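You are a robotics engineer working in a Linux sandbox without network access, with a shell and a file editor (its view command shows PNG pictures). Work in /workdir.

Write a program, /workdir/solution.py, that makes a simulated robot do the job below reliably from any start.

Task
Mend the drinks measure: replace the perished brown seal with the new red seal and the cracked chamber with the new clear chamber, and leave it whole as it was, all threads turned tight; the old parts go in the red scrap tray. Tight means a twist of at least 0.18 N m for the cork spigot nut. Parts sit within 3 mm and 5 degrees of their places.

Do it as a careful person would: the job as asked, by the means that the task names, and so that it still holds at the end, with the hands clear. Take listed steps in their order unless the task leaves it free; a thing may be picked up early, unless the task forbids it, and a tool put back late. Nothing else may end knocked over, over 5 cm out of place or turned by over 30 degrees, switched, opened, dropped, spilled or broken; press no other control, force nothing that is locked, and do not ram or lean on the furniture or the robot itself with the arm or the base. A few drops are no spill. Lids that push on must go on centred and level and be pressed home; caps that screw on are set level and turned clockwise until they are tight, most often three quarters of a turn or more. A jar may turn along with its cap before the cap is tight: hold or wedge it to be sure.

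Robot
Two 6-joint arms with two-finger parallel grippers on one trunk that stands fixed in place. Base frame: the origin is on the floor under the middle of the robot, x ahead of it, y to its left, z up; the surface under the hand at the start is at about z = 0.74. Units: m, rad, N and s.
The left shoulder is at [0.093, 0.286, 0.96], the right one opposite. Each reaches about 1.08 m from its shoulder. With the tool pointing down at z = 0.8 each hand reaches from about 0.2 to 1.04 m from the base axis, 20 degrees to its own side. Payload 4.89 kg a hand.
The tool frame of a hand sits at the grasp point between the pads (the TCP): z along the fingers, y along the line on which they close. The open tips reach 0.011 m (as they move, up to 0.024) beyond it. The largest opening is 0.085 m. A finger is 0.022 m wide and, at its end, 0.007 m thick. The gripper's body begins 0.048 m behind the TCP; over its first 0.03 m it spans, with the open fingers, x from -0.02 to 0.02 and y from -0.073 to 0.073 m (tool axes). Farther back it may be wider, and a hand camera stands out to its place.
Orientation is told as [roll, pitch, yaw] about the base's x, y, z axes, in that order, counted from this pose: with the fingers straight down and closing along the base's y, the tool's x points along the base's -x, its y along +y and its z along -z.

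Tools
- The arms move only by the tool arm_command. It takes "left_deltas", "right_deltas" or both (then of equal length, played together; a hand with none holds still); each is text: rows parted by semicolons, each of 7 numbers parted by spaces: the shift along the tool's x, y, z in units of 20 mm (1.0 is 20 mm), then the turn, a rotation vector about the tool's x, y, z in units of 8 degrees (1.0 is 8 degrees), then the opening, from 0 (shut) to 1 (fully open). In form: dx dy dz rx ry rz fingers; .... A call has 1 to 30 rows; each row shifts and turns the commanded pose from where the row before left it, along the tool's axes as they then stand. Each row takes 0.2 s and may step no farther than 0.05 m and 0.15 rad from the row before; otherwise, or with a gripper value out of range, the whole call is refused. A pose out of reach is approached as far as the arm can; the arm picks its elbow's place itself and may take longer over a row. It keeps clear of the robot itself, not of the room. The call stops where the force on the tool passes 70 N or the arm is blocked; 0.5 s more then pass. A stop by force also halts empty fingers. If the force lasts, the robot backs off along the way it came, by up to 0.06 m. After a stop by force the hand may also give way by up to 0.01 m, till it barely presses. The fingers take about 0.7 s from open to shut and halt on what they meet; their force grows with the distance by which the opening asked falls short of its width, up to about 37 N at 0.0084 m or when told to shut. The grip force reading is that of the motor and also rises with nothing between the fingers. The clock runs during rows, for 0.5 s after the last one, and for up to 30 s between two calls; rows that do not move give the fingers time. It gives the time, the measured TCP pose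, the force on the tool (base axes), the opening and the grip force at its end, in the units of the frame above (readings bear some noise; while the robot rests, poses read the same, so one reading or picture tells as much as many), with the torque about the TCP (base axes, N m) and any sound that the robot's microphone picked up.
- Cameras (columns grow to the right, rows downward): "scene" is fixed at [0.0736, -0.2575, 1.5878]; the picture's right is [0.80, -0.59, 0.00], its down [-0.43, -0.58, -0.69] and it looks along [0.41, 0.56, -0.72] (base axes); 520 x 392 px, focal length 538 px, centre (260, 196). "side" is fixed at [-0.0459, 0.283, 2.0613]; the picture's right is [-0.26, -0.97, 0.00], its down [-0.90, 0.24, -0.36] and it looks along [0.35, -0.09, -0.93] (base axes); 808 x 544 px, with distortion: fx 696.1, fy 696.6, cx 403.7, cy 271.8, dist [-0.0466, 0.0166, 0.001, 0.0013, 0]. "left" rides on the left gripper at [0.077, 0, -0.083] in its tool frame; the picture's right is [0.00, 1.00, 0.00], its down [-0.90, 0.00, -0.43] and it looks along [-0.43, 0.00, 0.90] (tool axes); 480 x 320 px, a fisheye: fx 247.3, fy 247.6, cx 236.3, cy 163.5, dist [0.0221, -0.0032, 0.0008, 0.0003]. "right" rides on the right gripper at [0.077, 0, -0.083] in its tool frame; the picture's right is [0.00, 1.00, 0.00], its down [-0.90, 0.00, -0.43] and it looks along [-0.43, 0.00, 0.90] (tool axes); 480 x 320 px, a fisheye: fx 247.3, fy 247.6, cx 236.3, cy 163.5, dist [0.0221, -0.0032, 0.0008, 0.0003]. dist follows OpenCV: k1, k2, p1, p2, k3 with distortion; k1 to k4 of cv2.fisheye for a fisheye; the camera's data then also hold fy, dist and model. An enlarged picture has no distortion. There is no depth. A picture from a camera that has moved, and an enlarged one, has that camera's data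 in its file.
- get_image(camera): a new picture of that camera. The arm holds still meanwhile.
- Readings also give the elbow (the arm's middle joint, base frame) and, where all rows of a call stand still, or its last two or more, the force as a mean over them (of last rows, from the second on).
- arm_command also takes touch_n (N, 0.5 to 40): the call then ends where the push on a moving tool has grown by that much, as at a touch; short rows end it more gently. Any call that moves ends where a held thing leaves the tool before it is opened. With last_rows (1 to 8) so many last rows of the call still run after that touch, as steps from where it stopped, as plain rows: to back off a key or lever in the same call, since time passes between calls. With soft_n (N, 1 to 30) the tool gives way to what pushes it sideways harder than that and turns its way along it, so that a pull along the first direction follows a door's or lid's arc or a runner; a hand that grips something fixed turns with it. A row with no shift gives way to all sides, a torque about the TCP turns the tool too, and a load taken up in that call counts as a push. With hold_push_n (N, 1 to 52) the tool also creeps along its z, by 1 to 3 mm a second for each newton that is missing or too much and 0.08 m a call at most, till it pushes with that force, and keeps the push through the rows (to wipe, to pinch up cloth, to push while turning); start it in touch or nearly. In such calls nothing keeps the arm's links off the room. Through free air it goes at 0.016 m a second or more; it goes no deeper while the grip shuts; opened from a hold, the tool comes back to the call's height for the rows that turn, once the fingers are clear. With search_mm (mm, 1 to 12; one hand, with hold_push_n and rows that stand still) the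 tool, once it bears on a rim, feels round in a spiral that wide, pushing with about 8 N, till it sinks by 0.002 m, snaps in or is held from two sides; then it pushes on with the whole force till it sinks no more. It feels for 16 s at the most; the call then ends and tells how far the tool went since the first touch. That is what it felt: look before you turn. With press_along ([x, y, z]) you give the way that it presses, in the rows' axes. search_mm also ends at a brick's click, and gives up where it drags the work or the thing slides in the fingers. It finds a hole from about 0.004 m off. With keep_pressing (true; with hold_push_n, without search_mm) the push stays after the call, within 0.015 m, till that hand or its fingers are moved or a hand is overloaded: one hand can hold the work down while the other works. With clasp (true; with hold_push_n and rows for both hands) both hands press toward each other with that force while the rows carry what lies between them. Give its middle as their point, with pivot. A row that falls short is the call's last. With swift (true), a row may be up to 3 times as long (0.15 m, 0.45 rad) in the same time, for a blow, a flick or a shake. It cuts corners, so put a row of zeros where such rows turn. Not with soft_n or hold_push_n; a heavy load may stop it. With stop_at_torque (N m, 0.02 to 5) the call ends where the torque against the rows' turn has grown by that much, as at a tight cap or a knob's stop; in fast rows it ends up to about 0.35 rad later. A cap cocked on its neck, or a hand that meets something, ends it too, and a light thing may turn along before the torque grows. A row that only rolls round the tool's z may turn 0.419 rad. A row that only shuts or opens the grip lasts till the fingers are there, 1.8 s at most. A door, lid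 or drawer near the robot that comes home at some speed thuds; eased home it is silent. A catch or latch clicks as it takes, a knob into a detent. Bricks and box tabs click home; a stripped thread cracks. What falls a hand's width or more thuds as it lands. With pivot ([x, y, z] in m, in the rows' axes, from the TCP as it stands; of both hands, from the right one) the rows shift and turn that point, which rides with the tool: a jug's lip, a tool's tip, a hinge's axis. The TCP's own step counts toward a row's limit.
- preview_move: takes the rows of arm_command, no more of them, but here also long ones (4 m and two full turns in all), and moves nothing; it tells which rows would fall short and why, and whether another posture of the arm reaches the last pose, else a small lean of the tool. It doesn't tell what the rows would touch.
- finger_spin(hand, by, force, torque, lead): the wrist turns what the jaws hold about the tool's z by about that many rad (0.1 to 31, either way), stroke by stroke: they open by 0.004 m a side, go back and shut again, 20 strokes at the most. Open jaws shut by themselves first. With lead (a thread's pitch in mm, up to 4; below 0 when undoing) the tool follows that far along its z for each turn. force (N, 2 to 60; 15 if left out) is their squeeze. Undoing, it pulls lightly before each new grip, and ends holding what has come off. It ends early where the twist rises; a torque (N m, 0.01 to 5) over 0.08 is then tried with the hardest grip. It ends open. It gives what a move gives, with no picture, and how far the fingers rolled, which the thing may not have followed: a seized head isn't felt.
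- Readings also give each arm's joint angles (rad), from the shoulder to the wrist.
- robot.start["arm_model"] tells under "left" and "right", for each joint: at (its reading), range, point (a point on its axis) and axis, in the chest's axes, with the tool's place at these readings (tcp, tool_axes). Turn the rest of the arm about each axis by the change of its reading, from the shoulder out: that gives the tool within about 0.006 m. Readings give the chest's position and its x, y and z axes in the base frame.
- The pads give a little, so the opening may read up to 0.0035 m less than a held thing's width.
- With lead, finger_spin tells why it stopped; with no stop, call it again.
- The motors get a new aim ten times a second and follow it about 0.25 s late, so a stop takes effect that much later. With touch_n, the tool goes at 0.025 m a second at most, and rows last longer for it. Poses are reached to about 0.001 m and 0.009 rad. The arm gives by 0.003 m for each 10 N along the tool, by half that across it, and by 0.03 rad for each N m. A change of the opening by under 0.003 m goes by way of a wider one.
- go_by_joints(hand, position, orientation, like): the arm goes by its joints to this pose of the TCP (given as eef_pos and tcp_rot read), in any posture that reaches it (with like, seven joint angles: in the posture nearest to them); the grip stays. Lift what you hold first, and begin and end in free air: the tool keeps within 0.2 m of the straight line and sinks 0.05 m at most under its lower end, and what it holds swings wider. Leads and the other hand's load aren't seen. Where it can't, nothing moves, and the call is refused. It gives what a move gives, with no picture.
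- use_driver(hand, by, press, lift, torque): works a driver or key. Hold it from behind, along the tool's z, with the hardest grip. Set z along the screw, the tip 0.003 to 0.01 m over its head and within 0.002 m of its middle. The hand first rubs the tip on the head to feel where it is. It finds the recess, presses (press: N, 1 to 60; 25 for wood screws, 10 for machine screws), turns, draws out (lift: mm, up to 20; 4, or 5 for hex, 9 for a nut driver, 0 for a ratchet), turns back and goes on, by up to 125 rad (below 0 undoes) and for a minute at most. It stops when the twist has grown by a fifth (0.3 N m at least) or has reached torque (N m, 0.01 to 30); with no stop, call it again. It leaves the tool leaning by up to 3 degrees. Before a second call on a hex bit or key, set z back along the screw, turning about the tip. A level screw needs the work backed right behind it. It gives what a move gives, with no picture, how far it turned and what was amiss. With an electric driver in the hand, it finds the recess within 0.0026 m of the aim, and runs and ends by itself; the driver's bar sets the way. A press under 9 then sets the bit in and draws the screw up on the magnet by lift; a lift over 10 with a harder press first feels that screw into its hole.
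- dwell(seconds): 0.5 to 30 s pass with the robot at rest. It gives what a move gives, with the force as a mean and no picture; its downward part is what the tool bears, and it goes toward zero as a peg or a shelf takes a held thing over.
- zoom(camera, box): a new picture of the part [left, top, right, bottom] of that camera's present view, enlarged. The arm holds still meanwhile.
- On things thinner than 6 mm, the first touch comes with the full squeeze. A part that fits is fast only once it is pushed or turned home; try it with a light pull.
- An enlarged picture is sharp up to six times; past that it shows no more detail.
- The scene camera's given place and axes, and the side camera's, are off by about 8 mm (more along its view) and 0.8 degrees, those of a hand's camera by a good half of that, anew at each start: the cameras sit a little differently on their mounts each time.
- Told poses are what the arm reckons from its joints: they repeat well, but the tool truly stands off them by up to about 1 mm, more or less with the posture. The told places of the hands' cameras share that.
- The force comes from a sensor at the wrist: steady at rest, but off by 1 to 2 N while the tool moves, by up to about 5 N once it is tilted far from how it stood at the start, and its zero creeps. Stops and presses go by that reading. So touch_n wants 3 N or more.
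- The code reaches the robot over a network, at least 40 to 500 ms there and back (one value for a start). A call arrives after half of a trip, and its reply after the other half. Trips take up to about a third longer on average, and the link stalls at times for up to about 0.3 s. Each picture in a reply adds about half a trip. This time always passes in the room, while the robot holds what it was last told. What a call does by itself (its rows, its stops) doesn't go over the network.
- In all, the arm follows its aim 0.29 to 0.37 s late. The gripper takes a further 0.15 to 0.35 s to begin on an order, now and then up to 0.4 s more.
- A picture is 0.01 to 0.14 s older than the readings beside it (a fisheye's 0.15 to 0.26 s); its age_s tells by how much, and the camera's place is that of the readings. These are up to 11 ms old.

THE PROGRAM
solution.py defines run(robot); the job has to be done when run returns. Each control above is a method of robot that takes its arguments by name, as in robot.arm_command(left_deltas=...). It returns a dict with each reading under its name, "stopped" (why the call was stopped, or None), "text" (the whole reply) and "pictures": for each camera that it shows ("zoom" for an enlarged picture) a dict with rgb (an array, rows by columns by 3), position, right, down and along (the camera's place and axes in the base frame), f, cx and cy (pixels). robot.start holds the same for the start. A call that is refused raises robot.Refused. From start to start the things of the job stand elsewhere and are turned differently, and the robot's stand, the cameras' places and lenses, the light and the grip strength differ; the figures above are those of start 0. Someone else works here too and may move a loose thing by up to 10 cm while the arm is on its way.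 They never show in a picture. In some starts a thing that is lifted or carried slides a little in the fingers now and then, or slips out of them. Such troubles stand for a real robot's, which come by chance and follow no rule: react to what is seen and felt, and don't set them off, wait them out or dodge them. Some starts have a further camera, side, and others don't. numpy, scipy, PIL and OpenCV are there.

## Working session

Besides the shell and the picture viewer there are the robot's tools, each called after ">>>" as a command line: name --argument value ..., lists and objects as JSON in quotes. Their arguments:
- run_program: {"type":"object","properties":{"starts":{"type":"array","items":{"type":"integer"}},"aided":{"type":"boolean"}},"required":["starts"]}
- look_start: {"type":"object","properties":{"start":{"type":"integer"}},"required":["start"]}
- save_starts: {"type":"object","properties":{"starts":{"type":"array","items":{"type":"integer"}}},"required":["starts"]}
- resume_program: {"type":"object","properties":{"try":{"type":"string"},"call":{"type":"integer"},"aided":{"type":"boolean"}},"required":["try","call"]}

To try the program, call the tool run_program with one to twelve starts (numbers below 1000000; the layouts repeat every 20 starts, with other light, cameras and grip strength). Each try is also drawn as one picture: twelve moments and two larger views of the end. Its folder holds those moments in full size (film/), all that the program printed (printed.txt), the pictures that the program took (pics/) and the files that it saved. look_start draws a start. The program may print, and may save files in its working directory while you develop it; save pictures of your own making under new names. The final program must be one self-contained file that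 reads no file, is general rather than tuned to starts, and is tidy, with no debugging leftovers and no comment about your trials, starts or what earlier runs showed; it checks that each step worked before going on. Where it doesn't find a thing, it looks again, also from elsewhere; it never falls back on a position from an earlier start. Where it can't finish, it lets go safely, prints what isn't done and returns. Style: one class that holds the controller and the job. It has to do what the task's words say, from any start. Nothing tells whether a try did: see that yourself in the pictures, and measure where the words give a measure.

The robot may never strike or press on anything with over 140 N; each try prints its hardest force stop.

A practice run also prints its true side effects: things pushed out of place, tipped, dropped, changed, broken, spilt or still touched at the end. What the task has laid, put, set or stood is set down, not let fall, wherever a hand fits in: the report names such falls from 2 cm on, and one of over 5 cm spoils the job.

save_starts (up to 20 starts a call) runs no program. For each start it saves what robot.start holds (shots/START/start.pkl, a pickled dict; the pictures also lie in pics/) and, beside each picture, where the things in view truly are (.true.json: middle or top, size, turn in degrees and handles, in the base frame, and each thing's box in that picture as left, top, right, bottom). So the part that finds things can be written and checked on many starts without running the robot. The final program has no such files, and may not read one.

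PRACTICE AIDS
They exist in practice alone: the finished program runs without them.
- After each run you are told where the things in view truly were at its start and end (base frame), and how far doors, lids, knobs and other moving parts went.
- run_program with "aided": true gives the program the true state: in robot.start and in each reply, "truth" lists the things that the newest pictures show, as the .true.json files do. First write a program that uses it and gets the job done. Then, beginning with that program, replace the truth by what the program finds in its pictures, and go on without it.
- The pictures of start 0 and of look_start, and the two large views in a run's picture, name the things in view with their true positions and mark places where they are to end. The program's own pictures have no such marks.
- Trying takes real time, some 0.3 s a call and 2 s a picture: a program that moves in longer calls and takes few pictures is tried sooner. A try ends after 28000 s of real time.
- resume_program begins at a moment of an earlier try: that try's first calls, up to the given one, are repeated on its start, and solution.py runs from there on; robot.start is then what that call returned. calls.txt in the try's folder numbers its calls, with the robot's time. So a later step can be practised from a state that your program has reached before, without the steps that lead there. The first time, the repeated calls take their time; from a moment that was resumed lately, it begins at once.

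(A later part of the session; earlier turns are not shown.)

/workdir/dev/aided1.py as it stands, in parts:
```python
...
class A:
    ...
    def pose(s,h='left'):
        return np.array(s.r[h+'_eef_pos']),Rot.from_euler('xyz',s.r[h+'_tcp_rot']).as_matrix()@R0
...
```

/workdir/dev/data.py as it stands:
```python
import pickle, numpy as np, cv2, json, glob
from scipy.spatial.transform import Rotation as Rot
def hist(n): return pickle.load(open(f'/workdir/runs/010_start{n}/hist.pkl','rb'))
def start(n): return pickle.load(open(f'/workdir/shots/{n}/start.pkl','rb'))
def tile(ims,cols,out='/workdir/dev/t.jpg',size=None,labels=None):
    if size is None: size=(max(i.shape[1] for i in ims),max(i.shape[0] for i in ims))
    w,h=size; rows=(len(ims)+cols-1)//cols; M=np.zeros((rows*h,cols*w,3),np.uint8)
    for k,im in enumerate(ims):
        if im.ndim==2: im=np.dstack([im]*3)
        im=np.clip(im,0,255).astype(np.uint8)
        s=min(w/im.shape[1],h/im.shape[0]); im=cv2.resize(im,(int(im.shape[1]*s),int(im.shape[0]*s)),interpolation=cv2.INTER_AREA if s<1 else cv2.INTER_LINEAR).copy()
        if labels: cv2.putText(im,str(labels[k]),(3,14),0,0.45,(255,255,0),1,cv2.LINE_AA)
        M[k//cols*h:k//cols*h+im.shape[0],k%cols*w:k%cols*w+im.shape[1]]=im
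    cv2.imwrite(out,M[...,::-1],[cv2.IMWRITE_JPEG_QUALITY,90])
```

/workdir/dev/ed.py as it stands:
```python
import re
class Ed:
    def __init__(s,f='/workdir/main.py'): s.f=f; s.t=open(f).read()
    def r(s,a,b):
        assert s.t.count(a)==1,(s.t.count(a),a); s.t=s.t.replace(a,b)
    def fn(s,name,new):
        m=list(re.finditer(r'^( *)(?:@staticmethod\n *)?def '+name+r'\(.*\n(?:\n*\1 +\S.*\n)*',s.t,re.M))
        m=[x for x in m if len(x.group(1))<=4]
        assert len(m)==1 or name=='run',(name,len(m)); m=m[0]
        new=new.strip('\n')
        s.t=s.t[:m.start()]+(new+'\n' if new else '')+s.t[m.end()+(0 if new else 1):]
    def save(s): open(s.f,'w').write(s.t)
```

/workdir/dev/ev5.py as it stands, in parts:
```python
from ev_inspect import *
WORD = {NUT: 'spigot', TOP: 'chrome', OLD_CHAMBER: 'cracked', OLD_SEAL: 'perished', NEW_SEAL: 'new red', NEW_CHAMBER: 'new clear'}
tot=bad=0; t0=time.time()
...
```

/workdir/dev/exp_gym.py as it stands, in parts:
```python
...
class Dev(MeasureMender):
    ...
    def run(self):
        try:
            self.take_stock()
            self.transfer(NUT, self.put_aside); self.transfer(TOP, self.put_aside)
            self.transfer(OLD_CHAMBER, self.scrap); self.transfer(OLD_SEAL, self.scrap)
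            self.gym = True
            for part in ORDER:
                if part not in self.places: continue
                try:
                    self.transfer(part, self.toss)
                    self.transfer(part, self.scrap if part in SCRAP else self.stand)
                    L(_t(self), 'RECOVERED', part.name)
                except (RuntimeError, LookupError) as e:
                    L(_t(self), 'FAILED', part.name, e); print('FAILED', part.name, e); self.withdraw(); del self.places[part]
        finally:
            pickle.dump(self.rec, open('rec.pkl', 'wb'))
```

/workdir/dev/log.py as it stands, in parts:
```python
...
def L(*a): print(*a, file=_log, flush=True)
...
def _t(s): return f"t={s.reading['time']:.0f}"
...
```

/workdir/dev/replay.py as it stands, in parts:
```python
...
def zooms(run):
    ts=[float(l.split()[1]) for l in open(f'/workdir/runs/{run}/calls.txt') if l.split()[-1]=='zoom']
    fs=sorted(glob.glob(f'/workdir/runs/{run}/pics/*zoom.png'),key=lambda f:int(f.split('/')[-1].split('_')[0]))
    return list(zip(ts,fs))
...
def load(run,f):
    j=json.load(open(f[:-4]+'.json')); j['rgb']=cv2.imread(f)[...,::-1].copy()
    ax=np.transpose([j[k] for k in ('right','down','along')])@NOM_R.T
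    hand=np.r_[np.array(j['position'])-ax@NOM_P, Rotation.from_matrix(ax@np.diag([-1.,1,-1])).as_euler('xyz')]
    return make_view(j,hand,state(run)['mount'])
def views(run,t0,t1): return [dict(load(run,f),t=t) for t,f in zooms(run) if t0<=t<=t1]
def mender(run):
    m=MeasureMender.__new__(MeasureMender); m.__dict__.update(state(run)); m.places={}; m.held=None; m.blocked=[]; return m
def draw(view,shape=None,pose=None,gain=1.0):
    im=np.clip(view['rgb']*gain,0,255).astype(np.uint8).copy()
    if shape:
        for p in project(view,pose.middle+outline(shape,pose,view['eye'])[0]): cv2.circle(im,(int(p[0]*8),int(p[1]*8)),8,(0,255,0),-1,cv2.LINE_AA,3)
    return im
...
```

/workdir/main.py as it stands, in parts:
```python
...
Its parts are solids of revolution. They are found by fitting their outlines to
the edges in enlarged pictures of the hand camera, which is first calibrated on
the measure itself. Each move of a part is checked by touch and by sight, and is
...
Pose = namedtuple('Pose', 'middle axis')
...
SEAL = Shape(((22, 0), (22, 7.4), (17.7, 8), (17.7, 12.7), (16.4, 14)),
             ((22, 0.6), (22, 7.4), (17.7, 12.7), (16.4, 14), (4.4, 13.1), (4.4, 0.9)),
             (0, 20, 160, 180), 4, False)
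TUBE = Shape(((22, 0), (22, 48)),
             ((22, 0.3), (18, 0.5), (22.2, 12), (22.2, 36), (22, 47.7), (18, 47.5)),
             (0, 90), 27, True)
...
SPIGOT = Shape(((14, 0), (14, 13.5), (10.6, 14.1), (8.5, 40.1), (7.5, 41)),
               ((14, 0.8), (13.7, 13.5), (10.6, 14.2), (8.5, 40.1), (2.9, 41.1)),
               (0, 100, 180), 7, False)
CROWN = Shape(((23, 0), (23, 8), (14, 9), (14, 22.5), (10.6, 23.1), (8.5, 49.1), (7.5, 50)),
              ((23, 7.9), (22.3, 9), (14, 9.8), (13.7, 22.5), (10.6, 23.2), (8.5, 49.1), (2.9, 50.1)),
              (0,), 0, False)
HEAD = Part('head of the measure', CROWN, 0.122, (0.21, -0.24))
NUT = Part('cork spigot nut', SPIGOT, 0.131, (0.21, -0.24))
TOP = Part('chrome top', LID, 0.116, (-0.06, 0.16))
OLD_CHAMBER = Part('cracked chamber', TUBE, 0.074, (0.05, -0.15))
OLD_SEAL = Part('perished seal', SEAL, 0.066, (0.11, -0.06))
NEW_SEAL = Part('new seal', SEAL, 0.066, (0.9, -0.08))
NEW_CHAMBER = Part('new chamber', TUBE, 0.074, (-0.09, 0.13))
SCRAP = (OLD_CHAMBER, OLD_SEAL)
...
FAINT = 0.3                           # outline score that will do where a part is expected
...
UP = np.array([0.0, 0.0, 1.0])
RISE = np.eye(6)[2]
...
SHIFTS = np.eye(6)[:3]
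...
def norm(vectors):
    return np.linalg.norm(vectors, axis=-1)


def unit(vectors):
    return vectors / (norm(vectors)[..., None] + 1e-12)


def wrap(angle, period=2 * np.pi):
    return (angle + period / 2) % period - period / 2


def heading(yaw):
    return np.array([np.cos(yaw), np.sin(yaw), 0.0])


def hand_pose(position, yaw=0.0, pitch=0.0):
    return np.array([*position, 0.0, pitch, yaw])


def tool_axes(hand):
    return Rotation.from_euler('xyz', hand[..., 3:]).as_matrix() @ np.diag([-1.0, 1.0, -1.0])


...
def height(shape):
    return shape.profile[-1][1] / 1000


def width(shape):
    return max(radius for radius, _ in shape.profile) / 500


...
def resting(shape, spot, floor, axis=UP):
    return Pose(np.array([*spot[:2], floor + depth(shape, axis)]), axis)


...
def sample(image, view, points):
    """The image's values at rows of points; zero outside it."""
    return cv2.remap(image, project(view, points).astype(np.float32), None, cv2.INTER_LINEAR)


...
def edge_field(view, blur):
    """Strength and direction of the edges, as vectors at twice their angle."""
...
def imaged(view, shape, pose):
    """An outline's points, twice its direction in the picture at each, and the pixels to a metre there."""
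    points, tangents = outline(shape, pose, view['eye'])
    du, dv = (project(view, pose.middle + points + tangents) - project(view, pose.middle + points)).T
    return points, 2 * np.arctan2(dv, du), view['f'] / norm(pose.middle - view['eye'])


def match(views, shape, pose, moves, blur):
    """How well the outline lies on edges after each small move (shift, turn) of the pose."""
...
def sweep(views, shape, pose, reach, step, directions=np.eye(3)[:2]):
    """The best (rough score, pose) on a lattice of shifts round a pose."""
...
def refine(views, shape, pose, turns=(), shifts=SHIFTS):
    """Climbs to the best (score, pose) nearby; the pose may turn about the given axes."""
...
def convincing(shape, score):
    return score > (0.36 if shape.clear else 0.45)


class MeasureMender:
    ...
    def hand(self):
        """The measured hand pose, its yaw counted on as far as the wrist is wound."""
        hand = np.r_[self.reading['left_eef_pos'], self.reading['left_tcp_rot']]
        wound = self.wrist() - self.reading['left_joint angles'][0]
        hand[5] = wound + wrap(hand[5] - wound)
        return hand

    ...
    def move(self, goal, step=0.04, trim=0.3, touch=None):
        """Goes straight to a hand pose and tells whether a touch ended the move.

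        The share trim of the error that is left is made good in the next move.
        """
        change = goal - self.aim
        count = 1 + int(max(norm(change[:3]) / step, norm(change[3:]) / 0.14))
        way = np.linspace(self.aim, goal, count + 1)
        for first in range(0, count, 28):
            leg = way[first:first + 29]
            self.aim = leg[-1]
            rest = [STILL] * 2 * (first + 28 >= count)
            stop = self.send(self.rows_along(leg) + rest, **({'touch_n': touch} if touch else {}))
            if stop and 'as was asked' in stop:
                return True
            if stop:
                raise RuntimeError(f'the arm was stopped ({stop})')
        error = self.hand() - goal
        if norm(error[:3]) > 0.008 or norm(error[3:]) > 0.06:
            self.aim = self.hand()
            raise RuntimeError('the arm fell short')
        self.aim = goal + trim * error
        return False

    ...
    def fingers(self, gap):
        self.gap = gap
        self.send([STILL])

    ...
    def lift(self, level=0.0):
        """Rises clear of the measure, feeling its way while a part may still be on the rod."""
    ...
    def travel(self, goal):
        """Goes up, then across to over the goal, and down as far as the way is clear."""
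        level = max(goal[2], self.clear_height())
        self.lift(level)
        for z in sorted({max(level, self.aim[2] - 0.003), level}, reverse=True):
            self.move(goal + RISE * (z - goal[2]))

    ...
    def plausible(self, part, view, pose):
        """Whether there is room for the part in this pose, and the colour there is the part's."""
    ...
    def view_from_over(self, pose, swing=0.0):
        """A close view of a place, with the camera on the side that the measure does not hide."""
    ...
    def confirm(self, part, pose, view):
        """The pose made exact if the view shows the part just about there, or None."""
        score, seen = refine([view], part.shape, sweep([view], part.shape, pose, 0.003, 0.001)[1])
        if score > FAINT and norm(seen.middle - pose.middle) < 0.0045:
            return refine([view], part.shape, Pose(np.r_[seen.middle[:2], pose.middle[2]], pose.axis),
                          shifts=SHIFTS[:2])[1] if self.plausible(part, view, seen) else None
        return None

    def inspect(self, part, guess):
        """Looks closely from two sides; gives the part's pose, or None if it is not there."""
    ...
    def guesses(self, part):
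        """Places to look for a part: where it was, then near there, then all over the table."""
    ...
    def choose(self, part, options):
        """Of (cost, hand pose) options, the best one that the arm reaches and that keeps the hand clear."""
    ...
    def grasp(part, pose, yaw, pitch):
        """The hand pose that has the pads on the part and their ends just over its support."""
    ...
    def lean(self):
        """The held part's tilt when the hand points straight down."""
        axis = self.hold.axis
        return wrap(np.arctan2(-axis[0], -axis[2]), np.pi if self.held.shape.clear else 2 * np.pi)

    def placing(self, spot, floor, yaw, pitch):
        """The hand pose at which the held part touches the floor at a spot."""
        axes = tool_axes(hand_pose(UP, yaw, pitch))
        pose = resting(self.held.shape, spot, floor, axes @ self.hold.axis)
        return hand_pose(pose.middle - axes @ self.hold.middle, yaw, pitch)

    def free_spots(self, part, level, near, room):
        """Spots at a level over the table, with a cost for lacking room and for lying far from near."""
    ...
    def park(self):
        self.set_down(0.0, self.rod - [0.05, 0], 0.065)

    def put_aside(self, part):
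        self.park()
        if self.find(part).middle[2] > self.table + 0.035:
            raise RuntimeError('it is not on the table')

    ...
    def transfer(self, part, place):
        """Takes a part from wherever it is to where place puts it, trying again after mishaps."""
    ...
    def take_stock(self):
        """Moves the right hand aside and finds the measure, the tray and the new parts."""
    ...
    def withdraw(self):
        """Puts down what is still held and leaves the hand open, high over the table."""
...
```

```bash
cd /workdir; cat > dev/margins.py <<'EOF'
import sys,re,glob,collections
d=collections.defaultdict(list)
for f in sorted(sum([glob.glob(f'/workdir/runs/{r}_start*/log.txt') for r in sys.argv[1:]],[])):
    n=f.split('/')[-2]
    for l in open(f):
        m=re.match(r't=(\d+) (confirm|inspect|hold|head) ?([a-z ]*).*score ([\d.-]+)',l)
        if m and 'None' not in l: d[m[2],m[3].strip()].append((float(m[4]),n[9:],m[1]))
for k,v in sorted(d.items()): v.sort(); print(k,len(v),' '.join(f'{s}({n}@{t})' for s,n,t in v[:3]),'med',v[len(v)//2][0])
EOF
python3 dev/margins.py 021; for n in 28 29 33 36; do echo == $n; grep -B5 -A7 -m1 -E "None|TOUCH.*err \[[^]]*\] \[[^]]*\]XX" runs/021_start$n/log.txt | cut -c1-190; done
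```

```text
('confirm', 'chrome top') 50 0.65(34@267) 0.65(34@475) 0.68(32@240) med 0.73
('confirm', 'cork spigot nut') 50 0.63(30@565) 0.63(34@102) 0.63(34@531) med 0.68
('confirm', 'cracked chamber') 40 0.38(36@254) 0.47(30@312) 0.47(33@285) med 0.56
('confirm', 'new chamber') 30 0.57(36@384) 0.6(36@373) 0.61(34@443) med 0.66
('confirm', 'new seal') 30 0.75(34@396) 0.76(33@394) 0.77(36@342) med 0.8
('confirm', 'perished seal') 37 0.44(32@635) 0.45(32@367) 0.48(34@349) med 0.54
('head', '') 89 0.63(30@60) 0.64(30@34) 0.65(30@56) med 0.69
('hold', 'chrome top') 30 0.62(34@250) 0.62(34@494) 0.63(21@514) med 0.65
('hold', 'cork spigot nut') 30 0.57(34@540) 0.57(36@513) 0.58(29@183) med 0.6
('hold', 'cracked chamber') 20 0.41(36@261) 0.45(36@265) 0.48(34@295) med 0.51
('hold', 'new chamber') 10 0.44(36@390) 0.5(34@450) 0.52(32@436) med 0.54
('hold', 'new seal') 10 0.65(36@349) 0.67(34@403) 0.7(33@400) med 0.72
('hold', 'perished seal') 20 0.49(34@361) 0.5(34@357) 0.52(21@374) med 0.56
('inspect', 'chrome top') 11 0.72(33@560) 0.72(36@447) 0.73(28@529) med 0.74
('inspect', 'cork spigot nut') 11 0.63(34@636) 0.66(32@623) 0.67(21@657) med 0.67
('inspect', 'new chamber') 11 0.51(36@408) 0.56(33@467) 0.56(34@470) med 0.58
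('inspect', 'new seal') 11 0.58(36@368) 0.62(34@424) 0.63(35@449) med 0.67
('inspect', 'perished seal') 3 0.47(34@333) 0.51(21@346) 0.51(33@330) med 0.51
== 28
t=359 confirm new seal [0.6103 0.1134 0.7463] -> [-0.3  0.4  0. ] score 0.84
t=359 choose [0.61   0.1138 0.7641 0.     0.     0.    ] 576
t=368   move  [0.61   0.1138 0.7721] err [ 0.4 -0.2  0.1  0.   0. ] [0.4 0.7 0. ]
t=370   move  [0.61   0.1138 0.7681] err [ 0.3 -0.6  0.1  0.   0. ] [0.2 0.5 0.7]
t=371   move TOUCH [0.61   0.1138 0.7641] err [-0.   0.1  2.8  0.   2. ] [0.2 0.8 0.7]
t=374 confirm new seal [0.61   0.1138 0.7463] -> None score 0.11
t=380 inspect new seal [0.61   0.1138 0.7463] -> None score 0.2
t=388 cands new seal [0.593 0.059 0.746] 0.86
t=402 inspect new seal [0.5927 0.0594 0.7463] -> (array([0.5933, 0.0588, 0.746 ]), array([0., 0., 1.])) score 0.82
t=402 choose [0.5933 0.0588 0.7638 0.     0.     0.    ] 576
t=414   move  [0.5933 0.0588 0.7718] err [ 0.2 -0.1  0.6  0.  -3. ] [ 0.1  0.3 -0.3]
t=415   move  [0.5933 0.0588 0.7678] err [ 0.1 -0.2  0.2  0.  -3. ] [0.3 0.2 0.3]
t=416 confirm new seal [0.5933 0.0588 0.746 ] -> [ 0.3 -0.2  0. ] score 0.8
== 29
t=359 inspect new seal [0.5023 0.1601 0.8127] -> (array([0.5025, 0.16  , 0.8128]), array([0., 0., 1.])) score 0.67
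t=364 confirm new chamber [0.5594 0.0344 0.7637] -> [ 0.1 -0.1  0. ] score 0.69
t=364 choose [0.5595 0.0343 0.781  0.     0.     0.    ] 576
t=372   move  [0.5595 0.0343 0.789 ] err [-0.1  0.1 -0.2 -2.   0. ] [ 0.6  0.2 -0.1]
t=373   move  [0.5595 0.0343 0.785 ] err [-0.1 -0.  -0.1 -4.   0. ] [ 0.5 -0.1 -0.2]
t=374 confirm new chamber [0.5595 0.0343 0.7637] -> None score 0.08
t=378 confirm new chamber [0.5595 0.0343 0.7637] -> None score 0.01
t=382 inspect new chamber [0.5595 0.0343 0.7637] -> None score 0.1
t=390 cands new chamber [0.5   0.058 0.764] [0.703 0.012 0.764] [ 0.554 -0.163  0.764] [0.549 0.16  0.762] 0.68
t=411 inspect new chamber [0.4999 0.0576 0.7637] -> (array([0.5006, 0.0576, 0.7638]), array([0., 0., 1.])) score 0.69
t=411 choose [ 0.5006  0.0576  0.7811  0.      0.     -1.    ] 576
t=425   move  [0.5006 0.0576 0.7891] err [-0.6  0.5  0.2  0.  -2. ] [ 0.  -0.3  0.1]
t=426   move  [0.5006 0.0576 0.7851] err [-0.5  0.3  0.4  0.  -2. ] [0.  0.  0.4]
== 33
t=297 hold cracked chamber [0.0003 0.0001 0.0167] -0.3 0.0439 score 0.52
t=304   move TOUCH [0.3828 0.3474 0.7594] err [-0.  -0.5 25.1  0.   0. ] [ 0.2 -0.7  0.1]
t=311 tray Tray(middle=array([0.355, 0.34 ]), yaw=np.float64(0.20943951023931956))
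t=316 confirm cracked chamber [0.3825 0.347  0.7677] -> [-0.3 -0.2  0. ] score 0.62
t=319 tray Tray(middle=array([0.355, 0.34 ]), yaw=np.float64(0.20943951023931956))
t=324 confirm perished seal [0.4519 0.16   0.8126] -> None score 0.47
t=330 inspect perished seal [0.4519 0.16   0.8126] -> (array([0.4518, 0.1602, 0.8131]), array([0., 0., 1.])) score 0.51
t=330 choose [0.4518 0.1602 0.8309 0.     0.     0.    ] 576
t=343   move  [0.4518 0.1602 0.8389] err [-0.3 -0.5  0.3  0.   0. ] [ 0.1 -0.7 -1.3]
t=345   move  [0.4518 0.1602 0.8349] err [-0.1 -0.5  0.7  0.   0. ] [ 0.   0.5 -0.8]
t=346 confirm perished seal [0.4518 0.1602 0.8131] -> [-0.2  0.   0. ] score 0.49
t=354   move  [0.452  0.1602 0.9185] err [ 0.  -0.   0.9  0.   0. ] [ 0.2 -0.7 -1.1]
t=354 picked perished seal [0.0004 0.     0.0183]
== 36
t=447 inspect chrome top [0.5019 0.1599 0.8629] -> (array([0.5015, 0.1601, 0.8635]), array([0., 0., 1.])) score 0.72
t=452 confirm cork spigot nut [0.4638 0.2813 0.7599] -> [0.2 0.2 0. ] score 0.77
t=452 choose [0.464  0.2815 0.766  0.     0.     0.    ] 576
t=461   move  [0.464  0.2815 0.774 ] err [ 0.   0.1  0.7 -1.   0. ] [0.4 0.5 0.5]
t=462   move  [0.464  0.2815 0.77  ] err [-0.1  0.   0.6 -1.   0. ] [0.3 0.3 0.5]
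t=463 confirm cork spigot nut [0.464  0.2815 0.7599] -> None score 0.1
t=467 confirm cork spigot nut [0.464  0.2815 0.7599] -> None score 0.03
t=472 inspect cork spigot nut [0.464  0.2815 0.7599] -> None score 0.11
t=478 cands cork spigot nut [0.545 0.281 0.76 ] [0.563 0.287 0.752] [0.543 0.295 0.752] 0.71
t=490 inspect cork spigot nut [0.5454 0.2808 0.7599] -> (array([0.5452, 0.2815, 0.76  ]), array([0., 0., 1.])) score 0.73
t=490 choose [0.5452 0.2815 0.7661 0.     0.     0.    ] 576
t=501   move  [0.5452 0.2815 0.7741] err [ 0.5  0.4  0.1  0.  -1. ] [0.1 0.6 0.6]
t=503   move  [0.5452 0.2815 0.7701] err [ 0.5  0.1  0.   0.  -1. ] [0.  0.6 0.5]
```

View /workdir/runs/021_start28/film.png

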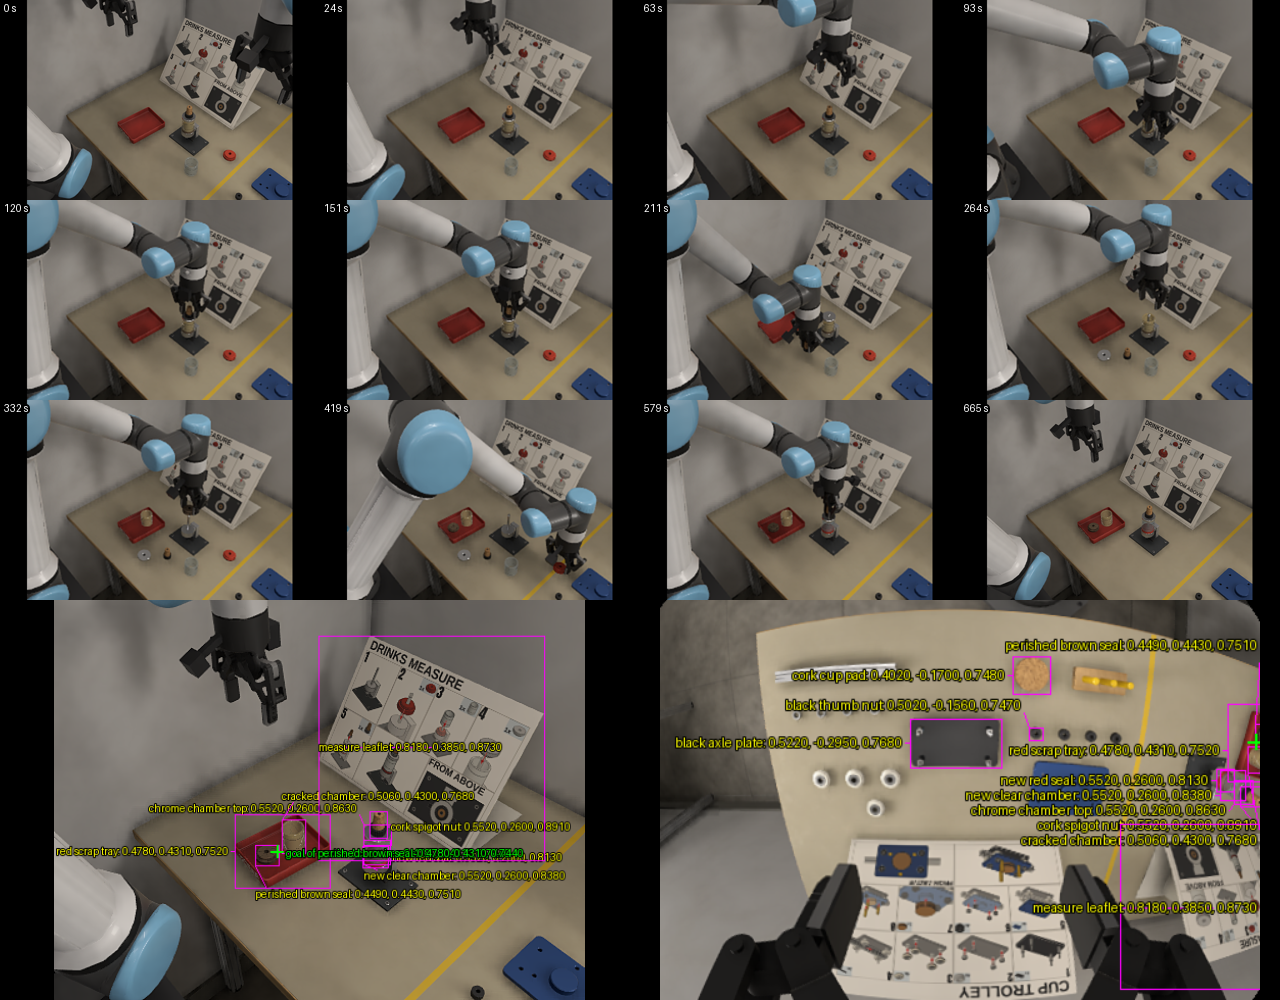

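```bash
cd /workdir/dev; grep -h "confirm perished.*None" ../runs/021_start*/log.txt; cat > ev9.py <<'EOF'
from replay import *
ims=[]
for n in (21,33,34):
    run=f'021_start{n}'; l=[l for l in open(f'/workdir/runs/{run}/log.txt') if 'confirm perished' in l and 'None' in l][0]; t=int(l.split()[0][2:])
    v=views(run,t-1.5,t+0.6)[-1]; m=mender(run); pose=resting(SEAL,m.rod,m.table+0.066)
    s0,p0=sweep([v],SEAL,pose,0.003,0.001); s,p=refine([v],SEAL,p0); s2,p2=refine([v],SEAL,p0,shifts=SHIFTS[:2])
    print(n,(p0.middle-pose.middle)*1e3,round(s,2),(p.middle-pose.middle)*1e3,m.plausible(OLD_SEAL,v,p),round(s2,2),(p2.middle-pose.middle)*1e3)
    ims+=[draw(v,gain=1.4)[120:360,120:360],draw(v,SEAL,p2,1.4)[120:360,120:360]]
tile(ims,2,size=(400,400))
EOF
python3 ev9.py
```

```text
t=339 confirm perished seal [0.4522 0.2102 0.8129] -> None score 0.46
t=324 confirm perished seal [0.4519 0.16   0.8126] -> None score 0.47
t=327 confirm perished seal [0.4523 0.1601 0.8129] -> None score 0.45Traceback (most recent call last):
  File "/workdir/dev/ev9.py", line 5, in <module>
    v=views(run,t-1.5,t+0.6)[-1]; m=mender(run); pose=resting(SEAL,m.rod,m.table+0.066)
      ~~~~~~~~~~~~~~~~~~~~~~^^^^
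IndexError: list index out of range
```

View /workdir/dev/t.jpg

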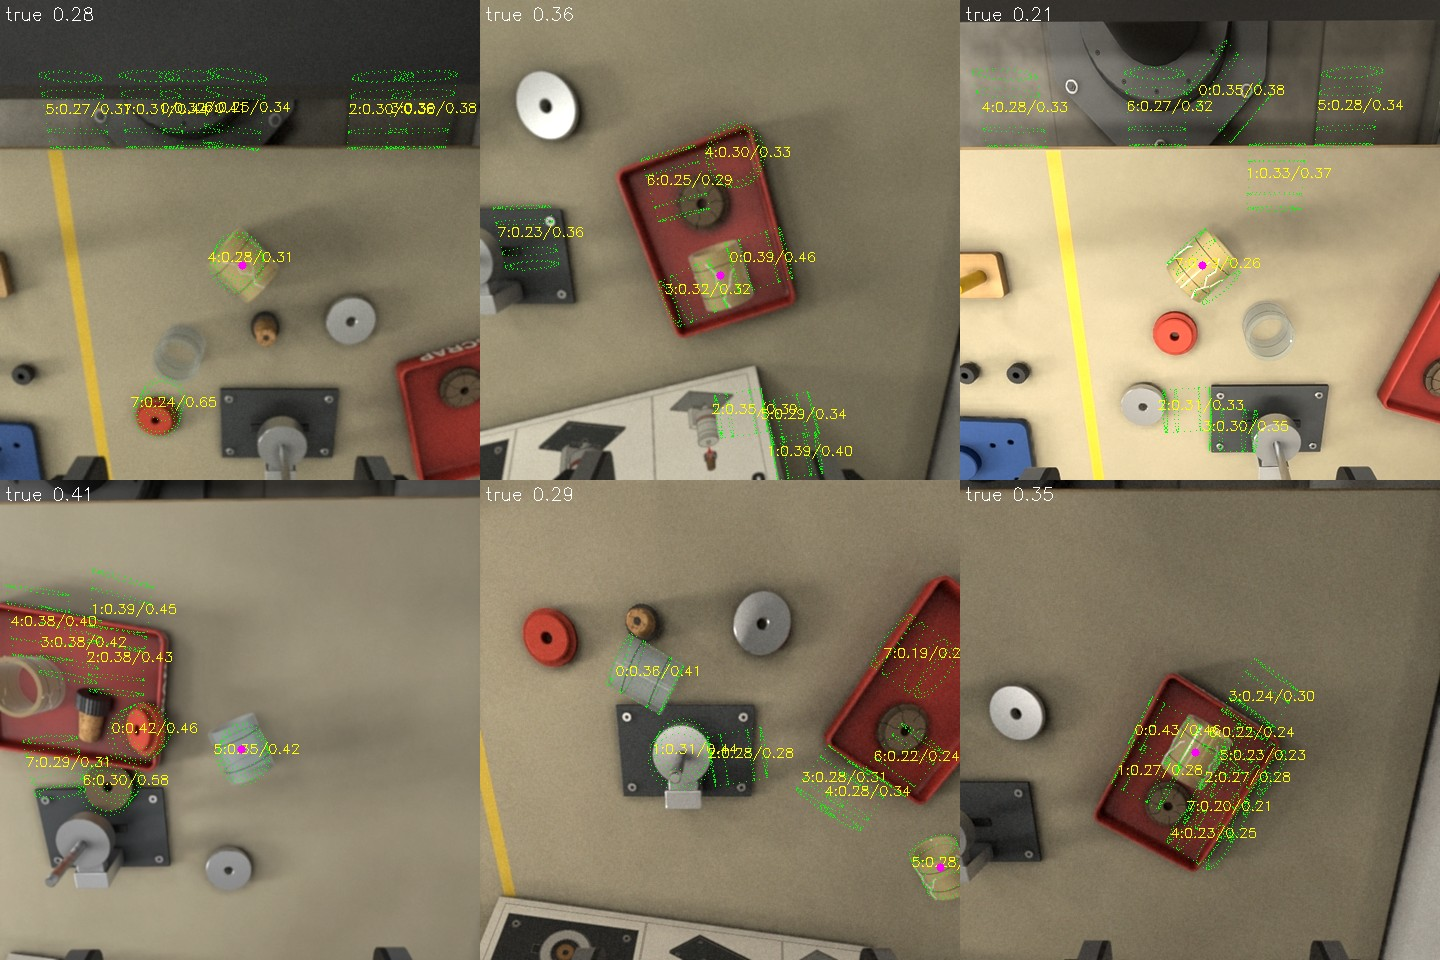

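```bash
cd /workdir/dev; ls ../runs/021_start21/ ; ls ../runs/021_start21/pics | wc -l; grep -c zoom ../runs/021_start21/calls.txt; grep -E " 33[5-9]\.| 34[0-1]\." ../runs/021_start21/calls.txt; ls ../runs/021_start21/pics | tail -3; du -sh ../runs; df -h /workdir | tail -1
```

```text
calls.txt
film
film.png
log.txt
pics
printed.txt
solution.py
state.pkl
148
69
180 337.4 s arm_command
181 339.3 s arm_command
182 339.7 s zoom
398_zoom.png
400_zoom.json
400_zoom.png
1.7G	../runs
/dev/vda        252G  3.1G   79G   4% /
```

```bash
cd /workdir/dev; ls ../runs/021_start21/pics/*zoom.png | wc -l; python3 -c "
from replay import *
z=zooms('021_start21'); print(len(z), [t for t,f in z][30:45])"; sed -i 's/views(run,t-1.5,t+0.6)/views(run,t-1.5,t+1.2)/' ev9.py; python3 ev9.py
```

```text
69
69 [281.1, 286.5, 298.8, 306.2, 310.7, 325.6, 330.0, 333.9, 339.7, 342.4, 345.9, 362.6, 370.4, 374.7, 390.0]
21 [0. 0. 0.] 0.51 [0.4 0.1 0.5] True 0.51 [0.6 0.1 0. ]
33 [ 0. -1.  0.] 0.51 [ 0.5 -0.7  0.1] True 0.51 [ 0.5 -0.7  0. ]
34 [ 0. -1.  0.] 0.49 [-0.4 -0.9  0.2] True 0.5 [-0.3 -0.9  0. ]
```

View /workdir/dev/t.jpg

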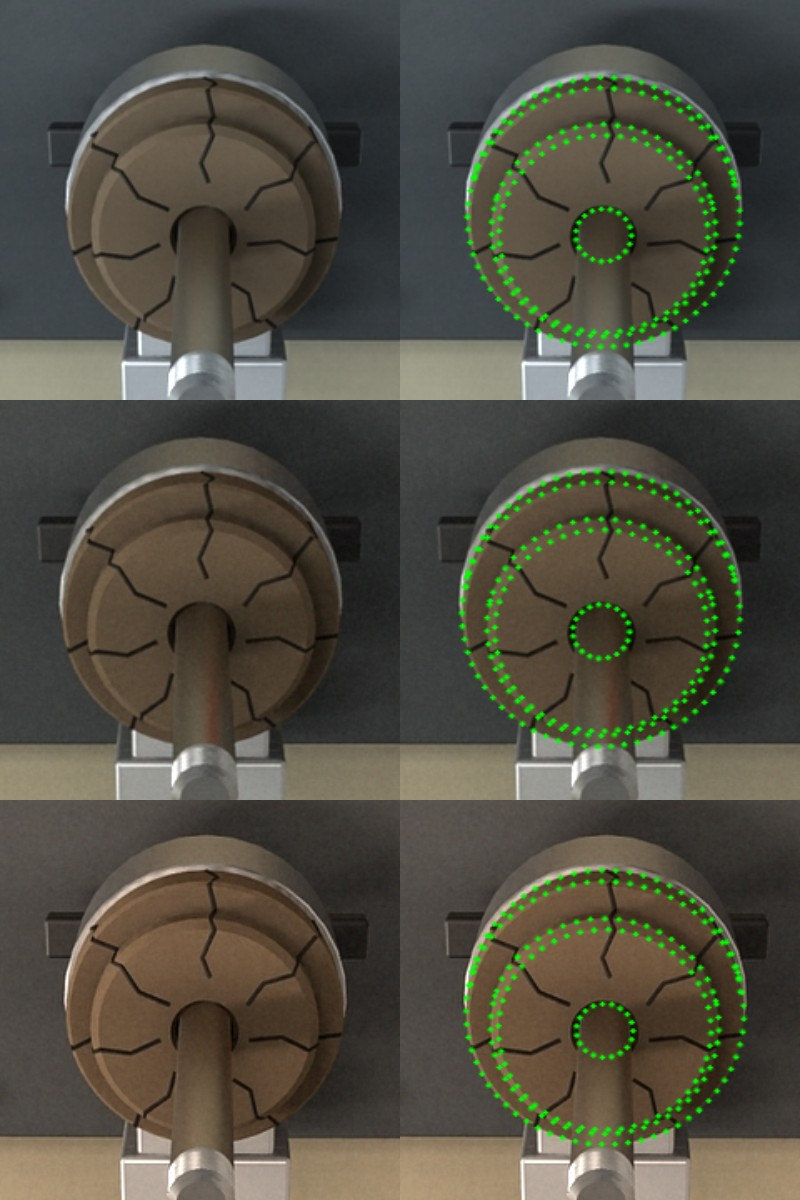

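```bash
cd /workdir/dev; cat > ev10.py <<'EOF'
from replay import *
data={'perished seal':[], 'new seal':[], 'cracked chamber':[]}
for n in (21,28,29,30,31,32,33,34,35,36):
    run=f'021_start{n}'; m=mender(run); Z=zooms(run)
    for l in open(f'/workdir/runs/{run}/log.txt'):
        g=re.match(r't=(\d+) confirm (perished seal|new seal|cracked chamber) \[([^]]*)\] -> \[',l)
        if g:
            t=int(g[1]); f=min(Z,key=lambda z:abs(z[0]-t-0.3))[1]; v=load(run,f); shape=TUBE if 'chamber' in g[2] else SEAL
            p=Pose(np.array(g[3].split(),float),UP); s,p=refine([v],shape,sweep([v],shape,p,0.003,0.001)[1],shifts=SHIFTS[:2])
            if s>0.35 and len(data[g[2]])<24: data[g[2]].append((v,p))
def ring(name,shape,r,z):
    sh=shape._replace(rings=((r,z),)); out=[]
    for v,p in data[name]:
        pts,ang,sc=imaged(v,sh,p); k=np.abs(pts[:,2]-(z/1000-height(shape)/2))<1e-6
        if k.sum()>3:
            e=sample(edge_field(v,0.0003*sc),v,(p.middle+pts[k])[None])[0]; out.append(np.mean(e[:,0]*np.cos(ang[k])+e[:,1]*np.sin(ang[k])))
    return round(float(np.mean(out)),2) if out else None
for name in ('perished seal','new seal'):
    print(name,len(data[name]),[(rz,ring(name,SEAL,*rz)) for rz in SEAL.rings])
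    print('  top',[(r,ring(name,SEAL,r,14)) for r in (4.4,4.7,5,5.3,5.6,16,16.4,16.8)])
    print('  ledge',[(r,ring(name,SEAL,r,8)) for r in (17.7,18,21,21.4,21.8)])
print([(rz,ring('cracked chamber',TUBE,*rz)) for rz in TUBE.rings])
EOF
python3 ev10.py
```

```text
perished seal 24 [((22, 0.6), 0.79), ((22, 7.4), 0.78), ((17.7, 12.7), 0.48), ((16.4, 14), 0.37), ((4.4, 13.1), 0.54), ((4.4, 0.9), None)]
  top [(4.4, 0.47), (4.7, 0.42), (5, 0.37), (5.3, 0.34), (5.6, 0.22), (16, 0.21), (16.4, 0.37), (16.8, 0.27)]
  ledge [(17.7, 0.51), (18, 0.44), (21, 0.28), (21.4, 0.54), (21.8, 0.7)]
new seal 24 [((22, 0.6), 0.97), ((22, 7.4), 0.86), ((17.7, 12.7), 0.73), ((16.4, 14), 0.69), ((4.4, 13.1), 0.82), ((4.4, 0.9), None)]
  top [(4.4, 0.7), (4.7, 0.59), (5, 0.49), (5.3, 0.43), (5.6, 0.31), (16, 0.5), (16.4, 0.69), (16.8, 0.5)]
  ledge [(17.7, 0.67), (18, 0.58), (21, 0.38), (21.4, 0.62), (21.8, 0.78)]
[((22, 0.3), 0.46), ((18, 0.5), 0.34), ((22.2, 12), 0.42), ((22.2, 36), 0.6), ((22, 47.7), 0.82), ((18, 47.5), 0.76)]
```

```bash
cd /workdir; python3 - <<'EOF'
import sys; sys.path.insert(0,'/workdir/dev')
from ed import Ed
e=Ed()
e.r("""# seat: height of its foot over the table in the whole measure; tint: colour against the table's.
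Part = namedtuple('Part', 'name shape seat tint')""","""# seat: height of its foot over the table in the whole measure; tint: colour against the table's;
# sure: outline score from which it counts as found.
Part = namedtuple('Part', 'name shape seat tint sure')""")
for a,b in (("0.122, (0.21, -0.24))","0.45"),("0.131, (0.21, -0.24))","0.42"),("(-0.06, 0.16))","0.48"),("(0.05, -0.15))","0.35"),("(0.11, -0.06))","0.35"),("(0.9, -0.08))","0.42"),("(-0.09, 0.13))","0.36")):
    e.r(a,a[:-1]+', '+b+')')
e.r('''def convincing(shape, score):
    return score > (0.36 if shape.clear else 0.45)


''','')
e.r("if convincing(shape, score) and self.plausible","if score > part.sure and self.plausible")
e.r("if convincing(CROWN, score) and self.plausible","if score > HEAD.sure and self.plausible")
e.fn('confirm','''    def confirm(self, part, pose, view):
        """The pose made exact if the view shows the part just about there, or None."""
        shape = part.shape
        score, seen = refine([view], shape, sweep([view], shape, pose, 0.003, 0.001)[1], shifts=SHIFTS[:2])
        at_any_height, _ = refine([view], shape, seen)
        near = norm(seen.middle - pose.middle) < 0.0045
        return seen if near and score > max(FAINT, at_any_height - 0.1) and self.plausible(part, view, seen) else None
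''')
e.fn('find','''    def find(self, part):
        """Gives the part's pose; one look will do if it is where it was and nothing has gone wrong."""
        pose = None
        if part in self.places and not self.failed:
            pose = self.confirm(part, self.places[part], self.view_from_over(self.places[part]))
        pose = pose or next(filter(None, (self.inspect(part, guess) for guess in self.guesses(part))), None)
        if pose is None:
            raise LookupError(f'the {part.name} is nowhere to be seen')
        self.places[part] = pose
        return pose
''')
e.save()
EOF
cat > dev/exp_gym2.py <<'EOF'

class Proxy:
    def __init__(s, r): s.r = r; s.truth = []; s.start = r.start; s.Refused = r.Refused; s.nz = 0
    def __getattr__(s, name):
        f = getattr(s.r, name)
        def g(**k):
            r = f(**k)
            if name == 'zoom': s.nz += 1
            if r.get('truth'): s.truth = r['truth']
            if name == 'arm_command' and ('out of reach' in r['text'] or (r['stopped'] and 'as was asked' not in r['stopped'])):
                L('   ARM', r['time'], r['stopped'], [l for l in r['text'].split('\n') if 'out of reach' in l], r['left_joint angles'])
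            return r
        return g
WORD = {NUT: 'spigot', TOP: 'chrome', OLD_CHAMBER: 'cracked', OLD_SEAL: 'perished', NEW_SEAL: 'new red', NEW_CHAMBER: 'new clear'}
_print = print
def print(*a, **k):
    if 'file' not in k: L('PRINT', *a)
    if 'file' in k or str(a[0]).startswith(('FAILED', 'sim', 'gym')): _print(*a, **k)
class Dev(MeasureMender):
    forced = None
    def __init__(self, robot):
        self.rec = []
        super().__init__(Proxy(robot))
        self.rng = np.random.default_rng(int(abs(robot.start['left_eef_pos'][0]) * 1e4) + SEED)
    def true(self, part):
        return next((t for t in self.robot.truth if WORD[part] in t['name']), None)
    def look(self, point, half):
        v = super().look(point, half)
        self.rec.append(dict(z=self.robot.nz - 1, t=self.reading['time'], hand=v['hand'], half=half, point=np.array(point),
                             truth=self.robot.truth, held=self.held and self.held.name, hold=self.hold and tuple(self.hold), places={p.name: tuple(q) for p, q in self.places.items()}))
        return v
    def check_hold(self):
        super().check_hold(); t = self.true(self.held)
        if t:
            d = (np.array(t['centre']) - self.hand()[:3]) @ tool_axes(self.hand()) - self.hold.middle
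            tilt = np.degrees(np.arccos((tool_axes(self.hand()) @ self.hold.axis)[2]))
            if norm(d) > 0.0025 or abs(wrap(tilt - t['tilt'], 360)) > 5 and not (self.held.shape.clear and abs(180 - tilt - t['tilt']) < 5): L('   WRONG hold', d.round(4), 'tilt', t['tilt'], 'est', tilt.round())
    def find(self, part):
        try: pose = super().find(part)
        except LookupError:
            self.robot.get_image(camera='scene'); t = self.true(part); raise LookupError(f"lost; truly {t and (t['centre'], t['tilt'])}")
        t = self.true(part); tilt = np.degrees(np.arccos(pose.axis[2]))
        if not t or norm(pose.middle - t['centre']) > 0.003 or abs(tilt - t['tilt']) > 6 and not (part.shape.clear and abs(180 - tilt - t['tilt']) < 6):
            L(_t(self), '   WRONG find', part.name, pose.middle, tilt.round(), t and (t['centre'], t['tilt']))
        return pose
    def plan_grasp(self, part, pose):
        if self.forced is not None and pose.axis[2] > 0.99:
            return self.choose(part, [(0, self.grasp(part, pose, y, self.forced)) for y in np.linspace(-2, 2, 21)])
        return super().plan_grasp(part, pose)
    def toss(self, part):
        mode, self.forced = self.mode, None
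        belief = None
        if mode == 'topple':
            opts = {}
            for (c, spot), yaw in itertools.product(self.free_spots(part, 0.0, self.rod - [0.05, 0], 0.065), np.linspace(-2, 2, 11)):
                opts[tuple(self.placing(spot, self.table + 0.008, yaw, 1.05))] = c + self.rng.uniform(0, 2)
            goal = self.choose(part, [(c, np.array(h)) for h, c in opts.items()])
            self.travel(goal); self.move(goal)
        elif mode in ('base', 'move'):
            near = self.base + self.rng.uniform(0.2, 0.25) * heading(self.rng.uniform(-0.6, 0.3))[:2] if mode == 'base' else self.rod + self.rng.uniform(0.05, 0.2) * heading(self.rng.uniform(-3.1, 3.1))[:2]
            spots = self.free_spots(part, 0.0, near, 0.032)
            opts = {tuple(self.placing(spot, self.table + 0.001, yaw, -self.lean())): (8 * c, spot) for (c, spot), yaw in itertools.product(spots, np.linspace(-2, 2, 17))}
            goal = self.choose(part, [(c, np.array(h)) for h, (c, _) in opts.items()])
            self.travel(goal); self.move(goal + RISE * 0.04); self.move(goal, step=0.005, touch=5)
            spot = opts[tuple(goal)][1]; belief = spot + unit(np.array([0.45, 0.15]) - spot) * self.rng.uniform(0.04, 0.1)
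        else:
            spot = self.rod + self.rng.uniform(0.0, 0.13) * heading(self.rng.uniform(1.2, 4.4))[:2]
            if part in SCRAP and self.rng.random() < 0.5: spot = self.tray.middle + self.rng.uniform(-0.05, 0.05, 2)
            self.travel(hand_pose([*spot, 0], 0.0, self.rng.uniform(-0.25, 0.25) if mode == 'drop' else -0.7))
        self.places[part] = resting(part.shape, self.aim if belief is None else belief, self.table); self.held = None
        self.fingers(width(part.shape) + 0.014); self.robot.dwell(seconds=3); self.lift(); self.robot.get_image(camera='side' if 'side' in self.robot.start['pictures'] else 'scene')
        t = self.true(part); L(_t(self), 'TOSSED', part.name, mode, t and (t['centre'], t['tilt']))
    def stand(self, part):
        if part not in SCRAP and abs(self.lean()) < 0.035 and self.places[part].middle[2] < 0.78 and self.places[part].axis[2] > 0.99: return self.put_aside(part)
        self.park(); raise RuntimeError('dev: parked for a fresh grip')
    def run(self):
        good = 0
        try:
            self.take_stock()
            self.transfer(NUT, self.put_aside); self.transfer(TOP, self.put_aside)
            self.transfer(OLD_CHAMBER, self.scrap); self.transfer(OLD_SEAL, self.scrap)
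            for part in ORDER:
                if part not in self.places: continue
                self.mode = self.rng.choice([m for m in MODES if m != ('spin' if part.shape in (TUBE, SPIGOT) else 'topple')])
                self.forced = 0.4 if self.mode == 'base' else None
                try:
                    self.transfer(part, self.toss)
                    self.transfer(part, self.scrap if part in SCRAP else self.stand)
                    L(_t(self), 'RECOVERED', part.name); good += 1
                except (RuntimeError, LookupError) as e:
                    print('FAILED', _t(self), part.name, self.mode, e); self.forced = None; self.withdraw(); del self.places[part]
        finally:
            print('gym recovered', good)
            pickle.dump(self.rec, open('rec.pkl', 'wb'))
EOF
cat > /tmp/scen.py <<'EOF'
SEED = 1
ORDER = [NUT, NEW_SEAL, NEW_CHAMBER, TOP, OLD_CHAMBER, OLD_SEAL, NUT, TOP, NEW_CHAMBER]
MODES = ['drop', 'drop', 'topple', 'spin', 'base', 'move']
EOF
cat main.py dev/log.py dev/exp_gym2.py /tmp/scen.py > solution.py; python3 -c "import solution"; rm -f log.txt
```

```text
(no output)
```

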